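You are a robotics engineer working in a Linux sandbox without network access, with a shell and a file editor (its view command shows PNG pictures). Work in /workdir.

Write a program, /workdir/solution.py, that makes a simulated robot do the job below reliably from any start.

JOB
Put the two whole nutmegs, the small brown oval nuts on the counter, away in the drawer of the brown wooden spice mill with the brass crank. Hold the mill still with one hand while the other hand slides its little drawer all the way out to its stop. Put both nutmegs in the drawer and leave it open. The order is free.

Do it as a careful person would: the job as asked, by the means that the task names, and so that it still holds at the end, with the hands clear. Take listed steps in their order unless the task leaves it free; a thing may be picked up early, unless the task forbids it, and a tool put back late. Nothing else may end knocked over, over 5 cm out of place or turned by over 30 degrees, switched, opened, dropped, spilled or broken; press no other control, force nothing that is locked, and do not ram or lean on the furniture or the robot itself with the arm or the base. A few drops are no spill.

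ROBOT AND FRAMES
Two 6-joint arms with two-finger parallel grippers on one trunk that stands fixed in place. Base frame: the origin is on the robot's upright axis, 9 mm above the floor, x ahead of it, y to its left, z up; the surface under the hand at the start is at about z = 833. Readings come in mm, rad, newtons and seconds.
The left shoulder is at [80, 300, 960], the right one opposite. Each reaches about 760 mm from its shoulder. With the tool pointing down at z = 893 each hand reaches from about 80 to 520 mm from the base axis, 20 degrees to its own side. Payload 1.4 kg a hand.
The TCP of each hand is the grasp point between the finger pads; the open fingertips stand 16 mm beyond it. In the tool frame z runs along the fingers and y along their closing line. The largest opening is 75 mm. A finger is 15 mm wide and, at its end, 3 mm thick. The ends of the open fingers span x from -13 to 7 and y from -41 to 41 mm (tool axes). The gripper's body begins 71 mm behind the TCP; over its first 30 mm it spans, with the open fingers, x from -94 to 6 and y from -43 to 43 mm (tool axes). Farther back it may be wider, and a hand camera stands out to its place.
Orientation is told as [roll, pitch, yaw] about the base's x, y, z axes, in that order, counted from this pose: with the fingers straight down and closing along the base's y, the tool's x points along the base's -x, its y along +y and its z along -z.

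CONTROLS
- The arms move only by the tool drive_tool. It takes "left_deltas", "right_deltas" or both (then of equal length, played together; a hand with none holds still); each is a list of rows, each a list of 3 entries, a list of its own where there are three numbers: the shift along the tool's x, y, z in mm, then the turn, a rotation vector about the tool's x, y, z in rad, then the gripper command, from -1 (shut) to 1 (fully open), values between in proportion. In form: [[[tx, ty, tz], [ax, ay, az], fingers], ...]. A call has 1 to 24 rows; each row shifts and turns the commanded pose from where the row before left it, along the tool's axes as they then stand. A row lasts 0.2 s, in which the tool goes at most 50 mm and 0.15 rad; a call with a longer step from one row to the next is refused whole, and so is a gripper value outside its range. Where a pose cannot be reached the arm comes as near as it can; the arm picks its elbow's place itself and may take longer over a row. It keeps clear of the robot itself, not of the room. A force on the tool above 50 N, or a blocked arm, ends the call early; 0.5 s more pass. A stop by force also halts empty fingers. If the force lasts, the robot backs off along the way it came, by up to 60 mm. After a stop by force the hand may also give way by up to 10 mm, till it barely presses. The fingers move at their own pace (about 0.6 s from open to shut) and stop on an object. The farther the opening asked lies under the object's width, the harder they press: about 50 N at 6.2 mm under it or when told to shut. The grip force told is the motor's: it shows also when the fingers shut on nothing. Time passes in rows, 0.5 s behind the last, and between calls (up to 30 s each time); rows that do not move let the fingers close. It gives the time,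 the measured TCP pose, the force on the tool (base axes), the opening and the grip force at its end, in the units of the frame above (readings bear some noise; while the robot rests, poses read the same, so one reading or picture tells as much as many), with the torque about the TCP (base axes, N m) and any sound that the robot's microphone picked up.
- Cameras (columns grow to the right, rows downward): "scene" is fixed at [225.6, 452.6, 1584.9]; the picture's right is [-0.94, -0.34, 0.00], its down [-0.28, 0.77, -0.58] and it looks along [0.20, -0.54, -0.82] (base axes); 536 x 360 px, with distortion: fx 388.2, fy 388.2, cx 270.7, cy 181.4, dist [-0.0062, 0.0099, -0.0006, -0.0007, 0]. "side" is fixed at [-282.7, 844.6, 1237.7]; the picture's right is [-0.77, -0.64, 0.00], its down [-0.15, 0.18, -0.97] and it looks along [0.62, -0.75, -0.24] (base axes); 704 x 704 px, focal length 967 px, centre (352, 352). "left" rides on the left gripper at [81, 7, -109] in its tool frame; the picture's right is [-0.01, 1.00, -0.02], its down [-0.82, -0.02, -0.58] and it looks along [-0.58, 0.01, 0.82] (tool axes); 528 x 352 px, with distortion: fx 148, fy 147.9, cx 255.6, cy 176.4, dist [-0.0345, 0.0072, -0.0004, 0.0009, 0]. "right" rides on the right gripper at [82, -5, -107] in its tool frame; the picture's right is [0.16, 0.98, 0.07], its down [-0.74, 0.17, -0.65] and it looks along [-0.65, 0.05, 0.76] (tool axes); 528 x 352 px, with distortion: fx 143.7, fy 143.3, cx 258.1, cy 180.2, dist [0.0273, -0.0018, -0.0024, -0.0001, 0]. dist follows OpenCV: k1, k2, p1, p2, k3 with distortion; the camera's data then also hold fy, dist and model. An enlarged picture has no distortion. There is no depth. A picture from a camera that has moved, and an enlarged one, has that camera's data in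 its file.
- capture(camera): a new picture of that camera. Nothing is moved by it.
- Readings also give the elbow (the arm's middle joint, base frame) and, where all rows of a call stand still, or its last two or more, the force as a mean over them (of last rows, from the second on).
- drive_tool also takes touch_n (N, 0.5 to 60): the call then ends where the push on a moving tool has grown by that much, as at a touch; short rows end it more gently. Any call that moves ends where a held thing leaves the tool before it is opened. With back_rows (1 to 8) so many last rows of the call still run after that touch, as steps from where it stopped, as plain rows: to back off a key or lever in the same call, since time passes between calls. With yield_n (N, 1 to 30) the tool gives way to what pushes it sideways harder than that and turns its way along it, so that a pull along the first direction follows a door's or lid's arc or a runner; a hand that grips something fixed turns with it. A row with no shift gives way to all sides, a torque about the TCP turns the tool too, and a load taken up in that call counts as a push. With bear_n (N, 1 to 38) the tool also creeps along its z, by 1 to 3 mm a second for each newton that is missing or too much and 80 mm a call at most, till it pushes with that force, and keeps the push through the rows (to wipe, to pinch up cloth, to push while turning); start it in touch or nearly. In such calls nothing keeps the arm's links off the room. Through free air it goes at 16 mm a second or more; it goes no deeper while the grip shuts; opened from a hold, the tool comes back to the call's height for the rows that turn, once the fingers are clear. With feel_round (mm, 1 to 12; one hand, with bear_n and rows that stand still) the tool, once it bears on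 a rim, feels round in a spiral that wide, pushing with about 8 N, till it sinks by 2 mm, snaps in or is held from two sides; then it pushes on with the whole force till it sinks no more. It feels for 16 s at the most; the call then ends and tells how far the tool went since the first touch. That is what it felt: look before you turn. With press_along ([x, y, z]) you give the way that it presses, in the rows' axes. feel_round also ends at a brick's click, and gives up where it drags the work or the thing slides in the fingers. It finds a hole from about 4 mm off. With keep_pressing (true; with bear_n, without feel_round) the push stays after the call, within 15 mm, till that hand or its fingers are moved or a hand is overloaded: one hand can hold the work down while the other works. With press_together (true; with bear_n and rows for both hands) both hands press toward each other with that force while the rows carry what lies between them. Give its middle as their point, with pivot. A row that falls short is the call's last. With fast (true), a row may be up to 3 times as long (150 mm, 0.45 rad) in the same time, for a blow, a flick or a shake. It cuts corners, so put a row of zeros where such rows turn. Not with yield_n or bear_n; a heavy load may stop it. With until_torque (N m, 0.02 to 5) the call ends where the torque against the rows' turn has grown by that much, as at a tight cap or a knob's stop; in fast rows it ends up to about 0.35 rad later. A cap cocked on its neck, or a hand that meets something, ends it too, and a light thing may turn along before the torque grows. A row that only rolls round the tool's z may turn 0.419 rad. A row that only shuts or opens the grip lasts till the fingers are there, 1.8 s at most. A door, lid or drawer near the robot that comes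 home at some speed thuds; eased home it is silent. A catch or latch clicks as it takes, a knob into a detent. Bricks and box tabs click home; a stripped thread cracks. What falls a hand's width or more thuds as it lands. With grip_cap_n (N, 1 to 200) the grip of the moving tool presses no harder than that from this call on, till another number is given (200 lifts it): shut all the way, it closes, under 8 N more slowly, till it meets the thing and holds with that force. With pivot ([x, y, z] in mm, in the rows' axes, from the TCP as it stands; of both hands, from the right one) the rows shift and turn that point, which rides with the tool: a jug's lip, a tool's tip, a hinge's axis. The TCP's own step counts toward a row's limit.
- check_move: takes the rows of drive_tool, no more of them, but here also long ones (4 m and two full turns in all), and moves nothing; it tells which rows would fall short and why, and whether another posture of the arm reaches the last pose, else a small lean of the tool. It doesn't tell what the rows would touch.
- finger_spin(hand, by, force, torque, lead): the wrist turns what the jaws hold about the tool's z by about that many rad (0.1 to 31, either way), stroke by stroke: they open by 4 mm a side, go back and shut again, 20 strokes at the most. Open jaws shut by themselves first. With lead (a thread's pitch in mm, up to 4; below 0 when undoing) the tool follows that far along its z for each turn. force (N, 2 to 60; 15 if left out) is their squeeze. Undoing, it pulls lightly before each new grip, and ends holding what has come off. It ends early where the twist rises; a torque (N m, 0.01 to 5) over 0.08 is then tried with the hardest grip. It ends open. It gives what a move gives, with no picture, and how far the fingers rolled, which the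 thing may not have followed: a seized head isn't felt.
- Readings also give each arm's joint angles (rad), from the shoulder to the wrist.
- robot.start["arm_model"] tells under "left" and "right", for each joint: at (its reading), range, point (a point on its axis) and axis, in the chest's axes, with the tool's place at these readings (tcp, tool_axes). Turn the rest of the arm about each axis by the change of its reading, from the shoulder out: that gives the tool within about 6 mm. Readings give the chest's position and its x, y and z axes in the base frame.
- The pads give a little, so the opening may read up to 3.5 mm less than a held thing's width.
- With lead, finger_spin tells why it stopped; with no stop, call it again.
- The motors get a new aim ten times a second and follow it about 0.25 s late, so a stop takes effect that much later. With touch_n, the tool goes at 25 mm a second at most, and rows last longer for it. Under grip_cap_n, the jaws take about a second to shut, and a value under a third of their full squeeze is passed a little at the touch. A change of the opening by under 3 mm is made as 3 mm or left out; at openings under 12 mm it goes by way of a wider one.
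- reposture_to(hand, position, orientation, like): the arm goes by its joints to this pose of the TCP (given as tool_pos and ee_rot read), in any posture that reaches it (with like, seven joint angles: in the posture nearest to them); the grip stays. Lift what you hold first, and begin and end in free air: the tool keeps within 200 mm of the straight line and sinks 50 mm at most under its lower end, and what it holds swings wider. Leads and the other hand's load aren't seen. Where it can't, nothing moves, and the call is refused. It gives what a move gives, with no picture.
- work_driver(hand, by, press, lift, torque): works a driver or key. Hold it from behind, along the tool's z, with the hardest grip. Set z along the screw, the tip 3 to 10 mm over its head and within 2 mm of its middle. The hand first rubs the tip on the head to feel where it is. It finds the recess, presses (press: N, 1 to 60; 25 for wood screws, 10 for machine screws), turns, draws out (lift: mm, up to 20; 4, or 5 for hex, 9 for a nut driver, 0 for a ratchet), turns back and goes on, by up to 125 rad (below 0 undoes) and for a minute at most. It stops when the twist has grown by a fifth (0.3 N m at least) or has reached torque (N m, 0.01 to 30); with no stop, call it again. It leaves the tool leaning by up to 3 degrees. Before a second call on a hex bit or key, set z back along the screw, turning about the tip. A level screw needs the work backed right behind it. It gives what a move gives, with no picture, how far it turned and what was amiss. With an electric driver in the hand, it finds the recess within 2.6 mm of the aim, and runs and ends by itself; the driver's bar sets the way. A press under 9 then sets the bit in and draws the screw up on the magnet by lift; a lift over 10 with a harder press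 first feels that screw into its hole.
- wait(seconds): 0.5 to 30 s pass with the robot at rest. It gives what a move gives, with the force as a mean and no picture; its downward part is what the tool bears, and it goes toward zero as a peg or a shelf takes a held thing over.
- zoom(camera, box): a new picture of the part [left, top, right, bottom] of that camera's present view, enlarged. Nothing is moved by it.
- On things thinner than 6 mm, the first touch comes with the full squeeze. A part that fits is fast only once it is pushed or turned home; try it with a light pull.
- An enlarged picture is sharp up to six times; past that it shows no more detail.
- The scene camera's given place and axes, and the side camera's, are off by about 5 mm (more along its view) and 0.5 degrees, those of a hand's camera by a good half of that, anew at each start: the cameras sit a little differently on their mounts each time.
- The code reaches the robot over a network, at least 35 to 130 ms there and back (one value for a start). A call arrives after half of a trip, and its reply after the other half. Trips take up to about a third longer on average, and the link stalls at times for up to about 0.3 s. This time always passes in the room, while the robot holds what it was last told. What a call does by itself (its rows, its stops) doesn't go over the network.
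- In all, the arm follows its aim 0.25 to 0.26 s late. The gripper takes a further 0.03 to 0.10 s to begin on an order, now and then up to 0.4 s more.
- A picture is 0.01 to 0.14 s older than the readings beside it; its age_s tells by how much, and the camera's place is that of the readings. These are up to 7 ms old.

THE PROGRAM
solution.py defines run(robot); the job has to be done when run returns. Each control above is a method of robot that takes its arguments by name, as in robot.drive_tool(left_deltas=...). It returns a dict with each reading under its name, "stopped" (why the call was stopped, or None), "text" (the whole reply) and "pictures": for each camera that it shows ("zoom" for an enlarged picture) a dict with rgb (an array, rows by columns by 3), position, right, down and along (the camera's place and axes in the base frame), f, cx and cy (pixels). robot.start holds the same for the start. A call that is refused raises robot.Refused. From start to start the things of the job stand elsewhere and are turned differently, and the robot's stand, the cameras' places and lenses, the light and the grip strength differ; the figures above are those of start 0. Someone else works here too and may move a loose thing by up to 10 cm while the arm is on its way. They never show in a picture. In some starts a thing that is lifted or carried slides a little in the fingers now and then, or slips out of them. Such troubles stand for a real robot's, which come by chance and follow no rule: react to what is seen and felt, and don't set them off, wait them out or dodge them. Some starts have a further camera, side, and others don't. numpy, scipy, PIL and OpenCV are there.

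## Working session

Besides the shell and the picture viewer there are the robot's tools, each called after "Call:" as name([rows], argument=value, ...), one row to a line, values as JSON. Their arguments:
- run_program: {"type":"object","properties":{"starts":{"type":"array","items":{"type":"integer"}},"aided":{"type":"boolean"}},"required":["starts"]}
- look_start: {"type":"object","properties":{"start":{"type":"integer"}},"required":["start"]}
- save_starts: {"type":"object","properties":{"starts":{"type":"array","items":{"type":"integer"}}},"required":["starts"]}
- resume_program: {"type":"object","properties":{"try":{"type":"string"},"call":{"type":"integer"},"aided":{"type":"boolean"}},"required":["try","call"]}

Start 0 reads:
t: 0.0
left_tool_pos: [397.6, 298.9, 886.2]
left_ee_rot: [-0.005, -0.003, -0.007]
left_contact_force: [-0.1, 1.3, 0.5]
left_moment: [0.01, 0.01, -0.01]
left_width: 74.9
left_grip_force: 0.0
left_joint angles: [0.002, 0.464, 0.0, 1.627, 1.047, 1.566, -0.005]
left_elbow: [197.9, 299.9, 1196.1]
right_tool_pos: [397.3, -297.5, 884.1]
right_ee_rot: [0.004, -0.002, 0.011]
right_contact_force: [-0.5, 1.1, -0.1]
right_moment: [0.02, -0.01, 0.02]
right_width: 74.9
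right_grip_force: 0.0
right_joint angles: [0.005, 0.468, 0.0, 1.628, 1.044, 1.567, -0.005]
right_elbow: [199.1, -299.0, 1195.9]
chest position: [-0.1, 0.1, 960.1]
chest axes: [[1.0, 0.0, 0.0], [0.0, 1.0, 0.0], [0.0, 0.0, 1.0]]
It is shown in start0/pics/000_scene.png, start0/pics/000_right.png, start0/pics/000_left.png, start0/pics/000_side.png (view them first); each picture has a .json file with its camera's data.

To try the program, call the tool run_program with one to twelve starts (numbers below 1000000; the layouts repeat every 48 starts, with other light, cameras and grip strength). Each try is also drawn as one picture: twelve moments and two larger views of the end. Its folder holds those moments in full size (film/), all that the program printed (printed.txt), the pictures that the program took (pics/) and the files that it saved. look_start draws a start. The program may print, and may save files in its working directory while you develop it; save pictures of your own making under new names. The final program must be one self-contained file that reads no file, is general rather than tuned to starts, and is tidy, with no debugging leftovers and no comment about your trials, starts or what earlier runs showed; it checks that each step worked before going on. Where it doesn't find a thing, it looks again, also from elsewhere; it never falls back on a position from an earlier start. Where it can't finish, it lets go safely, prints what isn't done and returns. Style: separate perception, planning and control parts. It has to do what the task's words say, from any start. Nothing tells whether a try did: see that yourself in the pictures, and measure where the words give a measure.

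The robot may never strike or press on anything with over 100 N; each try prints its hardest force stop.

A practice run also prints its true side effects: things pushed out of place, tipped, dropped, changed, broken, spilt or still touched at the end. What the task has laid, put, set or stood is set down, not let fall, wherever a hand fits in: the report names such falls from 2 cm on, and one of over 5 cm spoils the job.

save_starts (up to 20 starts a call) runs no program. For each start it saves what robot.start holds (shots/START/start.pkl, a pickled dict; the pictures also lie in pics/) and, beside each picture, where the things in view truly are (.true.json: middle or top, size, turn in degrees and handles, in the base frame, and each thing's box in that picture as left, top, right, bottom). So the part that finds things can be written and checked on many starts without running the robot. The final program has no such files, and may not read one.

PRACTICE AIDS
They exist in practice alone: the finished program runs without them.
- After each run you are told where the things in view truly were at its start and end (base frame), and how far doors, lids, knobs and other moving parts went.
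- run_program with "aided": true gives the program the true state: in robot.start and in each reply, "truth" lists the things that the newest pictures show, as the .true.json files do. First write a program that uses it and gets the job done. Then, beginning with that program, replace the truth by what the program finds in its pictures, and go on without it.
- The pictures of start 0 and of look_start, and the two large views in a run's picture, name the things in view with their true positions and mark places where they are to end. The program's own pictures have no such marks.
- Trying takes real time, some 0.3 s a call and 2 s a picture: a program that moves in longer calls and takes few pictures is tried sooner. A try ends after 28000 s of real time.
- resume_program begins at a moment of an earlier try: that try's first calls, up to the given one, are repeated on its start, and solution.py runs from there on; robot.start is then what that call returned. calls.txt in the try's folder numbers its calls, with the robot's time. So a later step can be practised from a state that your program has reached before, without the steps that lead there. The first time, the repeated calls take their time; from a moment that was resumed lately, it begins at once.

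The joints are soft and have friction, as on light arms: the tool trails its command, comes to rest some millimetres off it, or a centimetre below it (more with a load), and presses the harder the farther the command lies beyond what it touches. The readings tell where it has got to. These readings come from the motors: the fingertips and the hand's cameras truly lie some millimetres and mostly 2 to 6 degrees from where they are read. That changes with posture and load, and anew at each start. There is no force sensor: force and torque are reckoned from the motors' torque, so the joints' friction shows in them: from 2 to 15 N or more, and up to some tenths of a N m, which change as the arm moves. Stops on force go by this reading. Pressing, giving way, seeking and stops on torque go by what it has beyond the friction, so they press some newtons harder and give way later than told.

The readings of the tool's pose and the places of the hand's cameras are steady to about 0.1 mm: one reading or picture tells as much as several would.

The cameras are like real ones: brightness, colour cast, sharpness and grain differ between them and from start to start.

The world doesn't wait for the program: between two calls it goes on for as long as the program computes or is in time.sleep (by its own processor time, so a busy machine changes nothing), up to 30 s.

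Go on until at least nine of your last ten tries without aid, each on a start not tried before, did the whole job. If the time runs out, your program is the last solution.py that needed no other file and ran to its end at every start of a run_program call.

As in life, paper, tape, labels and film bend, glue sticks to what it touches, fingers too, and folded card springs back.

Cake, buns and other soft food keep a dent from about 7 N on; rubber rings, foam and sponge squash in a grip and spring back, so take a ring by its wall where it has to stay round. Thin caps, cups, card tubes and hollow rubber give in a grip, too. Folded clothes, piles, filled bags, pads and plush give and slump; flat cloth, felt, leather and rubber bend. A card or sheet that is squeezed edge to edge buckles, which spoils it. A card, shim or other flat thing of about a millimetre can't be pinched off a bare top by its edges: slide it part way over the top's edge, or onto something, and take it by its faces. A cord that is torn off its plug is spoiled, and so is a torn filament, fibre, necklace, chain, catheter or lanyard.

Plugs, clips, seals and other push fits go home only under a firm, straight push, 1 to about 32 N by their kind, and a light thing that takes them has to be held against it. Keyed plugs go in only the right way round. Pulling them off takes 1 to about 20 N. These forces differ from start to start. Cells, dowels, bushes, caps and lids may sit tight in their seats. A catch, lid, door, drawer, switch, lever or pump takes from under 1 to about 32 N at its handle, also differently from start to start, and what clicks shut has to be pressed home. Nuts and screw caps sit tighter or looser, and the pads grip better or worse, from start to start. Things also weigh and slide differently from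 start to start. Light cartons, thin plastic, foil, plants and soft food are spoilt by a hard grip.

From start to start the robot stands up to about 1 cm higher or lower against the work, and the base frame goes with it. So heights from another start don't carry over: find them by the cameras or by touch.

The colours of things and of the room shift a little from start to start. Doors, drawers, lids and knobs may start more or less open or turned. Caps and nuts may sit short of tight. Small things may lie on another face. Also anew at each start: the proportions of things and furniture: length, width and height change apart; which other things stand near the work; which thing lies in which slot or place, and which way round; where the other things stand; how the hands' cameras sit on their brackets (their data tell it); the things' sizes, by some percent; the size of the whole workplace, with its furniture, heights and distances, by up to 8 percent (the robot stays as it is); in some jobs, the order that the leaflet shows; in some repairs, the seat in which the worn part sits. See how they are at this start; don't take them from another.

```bash
cd /workdir; ls -laR . | head -50; cat start0/pics/*.json; nproc; python3 -c "import cv2, scipy, numpy; print(cv2.__version__, scipy.__version__, numpy.__version__)"; pip list 2>/dev/null
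```

```text
.:
total 16
drwxr-xr-x  4 agent agent 4096 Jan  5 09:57 .
drwxr-xr-x 22 root  root  4096 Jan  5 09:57 ..
drwxr-xr-x  2 agent agent 4096 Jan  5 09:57 pics
drwxr-xr-x  3 agent agent 4096 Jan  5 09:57 start0

./pics:
total 8
drwxr-xr-x 2 agent agent 4096 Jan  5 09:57 .
drwxr-xr-x 4 agent agent 4096 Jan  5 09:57 ..

./start0:
total 12
drwxr-xr-x 3 agent agent 4096 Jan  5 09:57 .
drwxr-xr-x 4 agent agent 4096 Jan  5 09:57 ..
drwxr-xr-x 2 agent agent 4096 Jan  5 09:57 pics

./start0/pics:
total 1544
drwxr-xr-x 2 agent agent   4096 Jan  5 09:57 .
drwxr-xr-x 3 agent agent   4096 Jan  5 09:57 ..
-rw-r--r-- 1 agent agent    272 Jan  1  1970 000_left.json
-rw-r--r-- 1 agent agent 283712 Jan  1  1970 000_left.png
-rw-r--r-- 1 agent agent    277 Jan  1  1970 000_right.json
-rw-r--r-- 1 agent agent 244298 Jan  1  1970 000_right.png
-rw-r--r-- 1 agent agent    275 Jan  1  1970 000_scene.json
-rw-r--r-- 1 agent agent 295295 Jan  1  1970 000_scene.png
-rw-r--r-- 1 agent agent    196 Jan  1  1970 000_side.json
-rw-r--r-- 1 agent agent 723140 Jan  1  1970 000_side.png
{"position": [316.3, 306.9, 993.9], "right": [0.018, 0.9998, 0.0087], "down": [0.813, -0.0198, 0.5819], "along": [0.582, -0.0034, -0.8132], "f": 148.0, "cx": 255.6, "cy": 176.4, "fy": 147.9, "dist": [-0.0345, 0.0072, -0.0004, 0.0009, 0], "model": "radial", "age_s": 0.107}{"position": [315.6, -302.8, 990.5], "right": [-0.1689, 0.9832, -0.0696], "down": [0.7371, 0.1729, 0.6533], "along": [0.6544, 0.0592, -0.7539], "f": 143.7, "cx": 258.1, "cy": 180.2, "fy": 143.3, "dist": [0.0273, -0.0018, -0.0024, -0.0001, 0], "model": "radial", "age_s": 0.112}{"position": [225.6, 452.6, 1584.9], "right": [-0.9403, -0.3403, 0.0], "down": [-0.2783, 0.769, -0.5755], "along": [0.1958, -0.5412, -0.8178], "f": 388.2, "cx": 270.7, "cy":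 181.4, "fy": 388.2, "dist": [-0.0062, 0.0099, -0.0006, -0.0007, 0], "model": "radial", "age_s": 0.12}{"position": [-282.7, 844.6, 1237.7], "right": [-0.7676, -0.6409, 0.0], "down": [-0.1511, 0.181, -0.9718], "along": [0.6229, -0.746, -0.2358], "f": 967.1, "cx": 352.0, "cy": 352.0, "age_s": 0.117}2
4.12.0 1.16.1 2.3.5
```

View /workdir/start0/pics/000_scene.png

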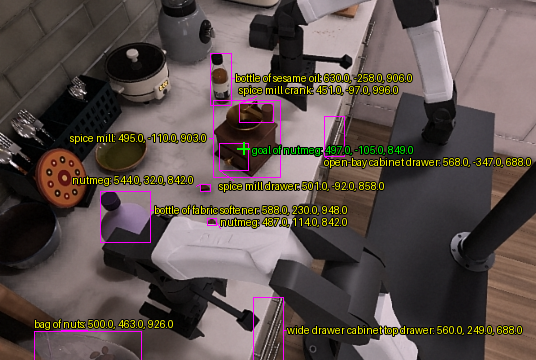

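View /workdir/start0/pics/000_side.png

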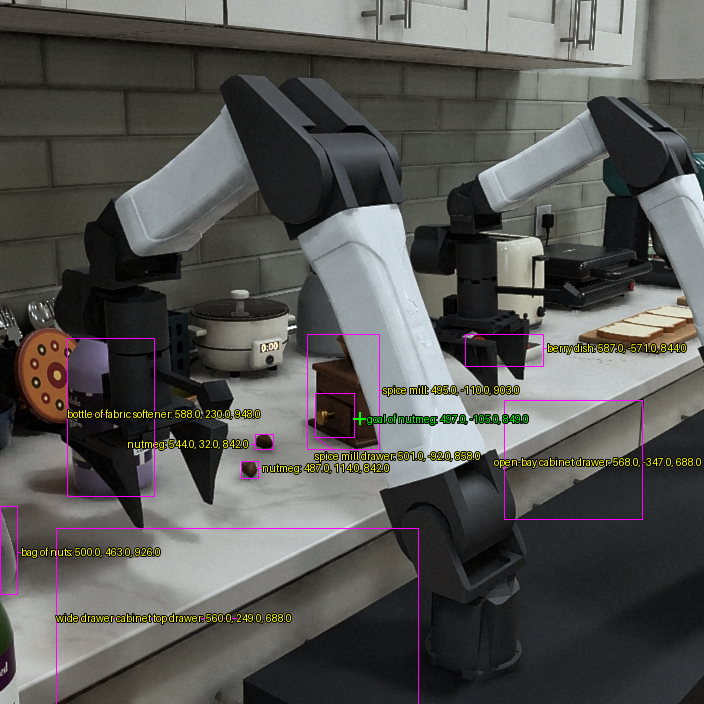

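View /workdir/start0/pics/000_left.png

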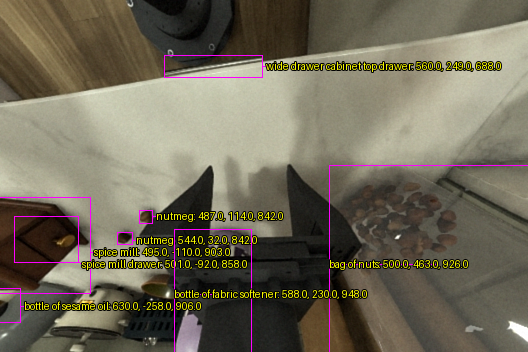

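View /workdir/start0/pics/000_right.png

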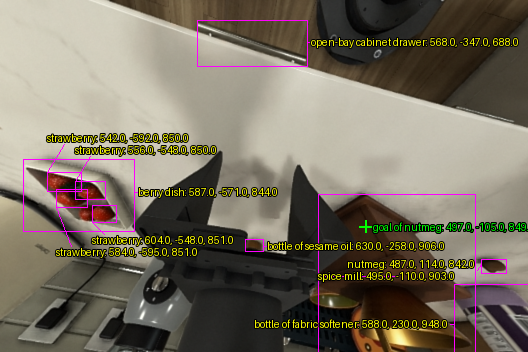

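Call:
save_starts(starts=[0,1,2,3,4,5,6,7,8,9,10,11,12,13,14,15,16,17,18,19])

```text
shots/0: start.pkl, pics/000_scene.true.json, pics/000_right.true.json, pics/000_left.true.json, pics/000_side.true.json
shots/1: start.pkl, pics/000_scene.true.json, pics/000_right.true.json, pics/000_left.true.json, pics/000_side.true.json
shots/2: start.pkl, pics/000_scene.true.json, pics/000_right.true.json, pics/000_left.true.json, pics/000_side.true.json
shots/3: start.pkl, pics/000_scene.true.json, pics/000_right.true.json, pics/000_left.true.json, pics/000_side.true.json
shots/4: start.pkl, pics/000_scene.true.json, pics/000_right.true.json, pics/000_left.true.json
shots/5: start.pkl, pics/000_scene.true.json, pics/000_right.true.json, pics/000_left.true.json, pics/000_side.true.json
shots/6: start.pkl, pics/000_scene.true.json, pics/000_right.true.json, pics/000_left.true.json, pics/000_side.true.json
shots/7: start.pkl, pics/000_scene.true.json, pics/000_right.true.json, pics/000_left.true.json, pics/000_side.true.json
shots/8: start.pkl, pics/000_scene.true.json, pics/000_right.true.json, pics/000_left.true.json, pics/000_side.true.json
shots/9: start.pkl, pics/000_scene.true.json, pics/000_right.true.json, pics/000_left.true.json, pics/000_side.true.json
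shots/10: start.pkl, pics/000_scene.true.json, pics/000_right.true.json, pics/000_left.true.json, pics/000_side.true.json
shots/11: start.pkl, pics/000_scene.true.json, pics/000_right.true.json, pics/000_left.true.json, pics/000_side.true.json
shots/12: start.pkl, pics/000_scene.true.json, pics/000_right.true.json, pics/000_left.true.json, pics/000_side.true.json
shots/13: start.pkl, pics/000_scene.true.json, pics/000_right.true.json, pics/000_left.true.json, pics/000_side.true.json
shots/14: start.pkl, pics/000_scene.true.json, pics/000_right.true.json, pics/000_left.true.json, pics/000_side.true.json
shots/15: start.pkl, pics/000_scene.true.json, pics/000_right.true.json, pics/000_left.true.json, pics/000_side.true.json
shots/16: start.pkl, pics/000_scene.true.json, pics/000_right.true.json, pics/000_left.true.json, pics/000_side.true.json
shots/17: start.pkl, pics/000_scene.true.json, pics/000_right.true.json, pics/000_left.true.json, pics/000_side.true.json
shots/18: start.pkl, pics/000_scene.true.json, pics/000_right.true.json, pics/000_left.true.json, pics/000_side.true.json
shots/19: start.pkl, pics/000_scene.true.json, pics/000_right.true.json, pics/000_left.true.json, pics/000_side.true.json
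```

```bash
cd /workdir; ls -R shots/0; cat shots/0/pics/000_scene.true.json; echo; python3 -c "
import pickle
d=pickle.load(open('shots/0/start.pkl','rb'))
for k,v in d.items():
    if k=='pictures':
        for c,p in v.items(): print(c,{a:(b if a!='rgb' else b.shape) for a,b in p.items()})
    else: print(k,v)
"; python3 --version; free -g; which gcc g++ cc
```

```text
shots/0:
pics
start.pkl

shots/0/pics:
000_left.json
000_left.png
000_left.true.json
000_right.json
000_right.png
000_right.true.json
000_scene.json
000_scene.png
000_scene.true.json
000_side.json
000_side.png
000_side.true.json
{"time_s": 0.0, "things": [{"name": "spice mill", "centre": [495.0, -110.0, 903.0], "size": [120.0, 120.0, 142.0], "yaw": 164.0, "tilt": 0, "foot_top_z": [833.0, 974.0], "box": [213, 100, 280, 177]}, {"name": "spice mill drawer", "centre": [501.0, -92.0, 858.0], "handles": [[516.0, -40.0, 863.0]], "moves": "slides", "axis": [0.28, 0.96, 0.0], "now": 0.0, "shut_open": [0.0, 64.0], "box": [219, 143, 248, 170]}, {"name": "nutmeg", "centre": [544.0, 32.0, 842.0], "size": [23.0, 18.0, 18.0], "yaw": -157.0, "tilt": 0, "foot_top_z": [833.0, 851.0], "box": [200, 184, 210, 191]}, {"name": "spice mill drawer", "top": [497.0, -105.0, 849.0], "size": [68.0, 74.0], "yaw": 164.0}, {"name": "nutmeg", "centre": [487.0, 114.0, 842.0], "size": [23.0, 18.0, 18.0], "yaw": 153.0, "tilt": 0, "foot_top_z": [833.0, 851.0], "box": [207, 218, 216, 225]}, {"name": "bag of nuts", "centre": [500.0, 463.0, 926.0], "size": [172.0, 95.0, 186.0], "yaw": -41.0, "tilt": 0, "foot_top_z": [832.0, 1019.0], "box": [34, 331, 141, 364]}, {"name": "bottle of fabric softener", "centre": [588.0, 230.0, 948.0], "size": [88.0, 88.0, 230.0], "yaw": 162.0, "tilt": 0, "foot_top_z": [833.0, 1063.0], "box": [100, 191, 150, 242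]}, {"name": "bottle of sesame oil", "centre": [630.0, -258.0, 906.0], "size": [44.0, 44.0, 147.0], "yaw": 63.0, "tilt": 0, "foot_top_z": [833.0, 980.0], "box": [210, 53, 231, 105]}, {"name": "spice mill crank", "centre": [451.0, -97.0, 996.0], "handles": [[433.0, -92.0, 1007.0]], "moves": "turns", "axis": [0.0, 0.0, 1.0], "pivot": [495.0, -110.0, 975.0], "now": 0.0, "shut_open": [0.0, 360.0], "box": [239, 103, 273, 122]}, {"name": "wide drawer cabinet top drawer", "centre": [560.0, 249.0, 688.0], "handles": [[302.0, 246.0, 710.0]], "moves": "slides", "axis": [-1.0, -0.01, 0.0], "now": 0.0, "shut_open": [0.0, 479.0], "box": [253, 297, 283, 364]}, {"name": "open-bay cabinet drawer", "centre": [568.0, -347.0, 688.0], "handles": [[309.0, -350.0, 710.0]], "moves": "slides", "axis": [-1.0, -0.01, 0.0], "now": 0.0, "shut_open": [0.0, 479.0], "box": [324, 116, 344, 156]}, {"name": "strawberry", "centre": [556.0, -548.0, 850.0], "size": [36.0, 31.0, 27.0], "yaw": -159.0, "tilt": 0, "foot_top_z": [836.0, 863.0]}, {"name": "strawberry", "centre": [542.0, -592.0, 850.0], "size": [36.0, 31.0, 27.0], "yaw": 71.0, "tilt": 0, "foot_top_z": [836.0, 863.0]}, {"name": "strawberry", "centre": [604.0, -548.0, 851.0], "size": [37.0, 31.0, 29.0], "yaw": -23.0, "tilt": 0, "foot_top_z": [836.0, 865.0]}, {"name": "berry dish", "centre": [587.0, -571.0, 844.0], "size": [138.0, 101.0, 23.0], "yaw": 1.0, "tilt": 0, "foot_top_z": [833.0, 856.0]}, {"name": "strawberry", "centre": [584.0, -595.0, 851.0], "size": [37.0, 31.0, 29.0], "yaw": 119.0, "tilt": 0, "foot_top_z": [836.0, 865.0]}]}
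stopped None
text t: 0.0
left_tool_pos: [397.6, 298.9, 886.2]
left_ee_rot: [-0.005, -0.003, -0.007]
left_contact_force: [-0.1, 1.3, 0.5]
left_moment: [0.01, 0.01, -0.01]
left_width: 74.9
left_grip_force: 0.0
left_joint angles: [0.002, 0.464, 0.0, 1.627, 1.047, 1.566, -0.005]
left_elbow: [197.9, 299.9, 1196.1]
right_tool_pos: [397.3, -297.5, 884.1]
right_ee_rot: [0.004, -0.002, 0.011]
right_contact_force: [-0.5, 1.1, -0.1]
right_moment: [0.02, -0.01, 0.02]
right_width: 74.9
right_grip_force: 0.0
right_joint angles: [0.005, 0.468, 0.0, 1.628, 1.044, 1.567, -0.005]
right_elbow: [199.1, -299.0, 1195.9]
chest position: [-0.1, 0.1, 960.1]
chest axes: [[1.0, 0.0, 0.0], [0.0, 1.0, 0.0], [0.0, 0.0, 1.0]]
t 0.0
left_tool_pos [397.6, 298.9, 886.2]
left_ee_rot [-0.005, -0.003, -0.007]
left_contact_force [-0.1, 1.3, 0.5]
left_moment [0.01, 0.01, -0.01]
left_width 74.9
left_grip_force 0.0
left_joint angles [0.002, 0.464, 0.0, 1.627, 1.047, 1.566, -0.005]
left_elbow [197.9, 299.9, 1196.1]
right_tool_pos [397.3, -297.5, 884.1]
right_ee_rot [0.004, -0.002, 0.011]
right_contact_force [-0.5, 1.1, -0.1]
right_moment [0.02, -0.01, 0.02]
right_width 74.9
right_grip_force 0.0
right_joint angles [0.005, 0.468, 0.0, 1.628, 1.044, 1.567, -0.005]
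right_elbow [199.1, -299.0, 1195.9]
chest position [-0.1, 0.1, 960.1]
chest axes [[1.0, 0.0, 0.0], [0.0, 1.0, 0.0], [0.0, 0.0, 1.0]]
scene {'position': array([ 225.6,  452.6, 1584.9]), 'right': array([-0.9403, -0.3403,  0.    ]), 'down': array([-0.2783,  0.769 , -0.5755]), 'along': array([ 0.1958, -0.5412, -0.8178]), 'f': 388.2, 'cx': 270.7, 'cy': 181.4, 'fy': 388.2, 'dist': array([-0.0062,  0.0099, -0.0006, -0.0007,  0.    ]), 'model': 'radial', 'age_s': 0.12, 'rgb': (360, 536, 3)}
right {'position': array([ 315.6, -302.8,  990.5]), 'right': array([-0.1689,  0.9832, -0.0696]), 'down': array([0.7371, 0.1729, 0.6533]), 'along': array([ 0.6544,  0.0592, -0.7539]), 'f': 143.7, 'cx': 258.1, 'cy': 180.2, 'fy': 143.3, 'dist': array([ 0.0273, -0.0018, -0.0024, -0.0001,  0.    ]), 'model': 'radial', 'age_s': 0.112, 'rgb': (352, 528, 3)}
left {'position': array([316.3, 306.9, 993.9]), 'right': array([0.018 , 0.9998, 0.0087]), 'down': array([ 0.813 , -0.0198,  0.5819]), 'along': array([ 0.582 , -0.0034, -0.8132]), 'f': 148.0, 'cx': 255.6, 'cy': 176.4, 'fy': 147.9, 'dist': array([-0.0345,  0.0072, -0.0004,  0.0009,  0.    ]), 'model': 'radial', 'age_s': 0.107, 'rgb': (352, 528, 3)}
side {'position': array([-282.7,  844.6, 1237.7]), 'right': array([-0.7676, -0.6409,  0.    ]), 'down': array([-0.1511,  0.181 , -0.9718]), 'along': array([ 0.6229, -0.746 , -0.2358]), 'f': 967.1, 'cx': 352.0, 'cy': 352.0, 'age_s': 0.117, 'rgb': (704, 704, 3)}
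arm_model {'left': {'at': [0.00105, 0.46426, 0.0, 1.62595, 1.0479, 1.56469, -0.00576], 'range': [[-2.58309, 3.01942], [-1.53589, 2.05949], [0.0, 0.0], [0.03491, 3.05433], [-1.53589, 1.53589], [0.03491, 3.10669], [-2.05949, 2.05949]], 'point': [[60.0, 300.0, -40.9], [80.0, 300.0, 0.0], [80.0, 300.0, 0.0], [198.2, 299.8, 236.1], [440.7, 299.6, 166.5], [480.4, 299.6, 92.7], [441.0, 299.4, 57.2]], 'axis': [[0.0, 0.0, -1.0], [0.001, 1.0, 0.0], [0.0, 0.0, 0.0], [0.001, 1.0, 0.0], [0.001, 1.0, 0.0], [1.0, -0.001, 0.0035], [-0.0035, 0.0061, 1.0]], 'slides': [False, False, False, False, False, False, False], 'tcp': [397.5, 298.9, -73.9], 'tool_axes': [[-1.0, 0.0068, -0.0035], [0.0068, 1.0, -0.0061], [0.0035, -0.0061, -1.0]]}, 'right': {'at': [0.00576, 0.46792, 0.0, 1.62874, 1.04336, 1.56643, -0.00436], 'range': [[-2.58309, 3.01942], [-1.53589, 2.05949], [0.0, 0.0], [0.03491, 3.05433], [-1.53589, 1.53589], [0.03491, 3.10669], [-2.05949, 2.05949]], 'point': [[60.0, -300.0, -40.9], [80.0, -299.9, 0.0], [80.0, -299.9, 0.0], [199.1, -299.2, 235.6], [441.1, -297.8, 164.5], [480.7, -297.6, 90.6], [441.2, -297.7, 55.2]], 'axis': [[0.0, 0.0, 1.0], [-0.0057, 1.0, 0.0], [0.0, 0.0, 0.0], [-0.0057, 1.0, 0.0], [-0.0057, 1.0, 0.0], [-1.0, -0.0057, -0.0015], [0.0015, 0.0043, -1.0]], 'slides': [False, False, False, False, False, False, False], 'tcp': [397.4, -297.6, -75.9], 'tool_axes': [[-1.0, -0.0101, -0.0015], [-0.0101, 0.9999, 0.0043], [0.0015, 0.0043, -1.0]]}}
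Python 3.13.15
               total        used        free      shared  buff/cache   available
Mem:               3           0           3           0           0           3
Swap:              0           0           0which: no gcc in (/usr/local/sbin:/usr/local/bin:/usr/sbin:/usr/bin:/sbin:/bin)
which: no g++ in (/usr/local/sbin:/usr/local/bin:/usr/sbin:/usr/bin:/sbin:/bin)
which: no cc in (/usr/local/sbin:/usr/local/bin:/usr/sbin:/usr/bin:/sbin:/bin)
```

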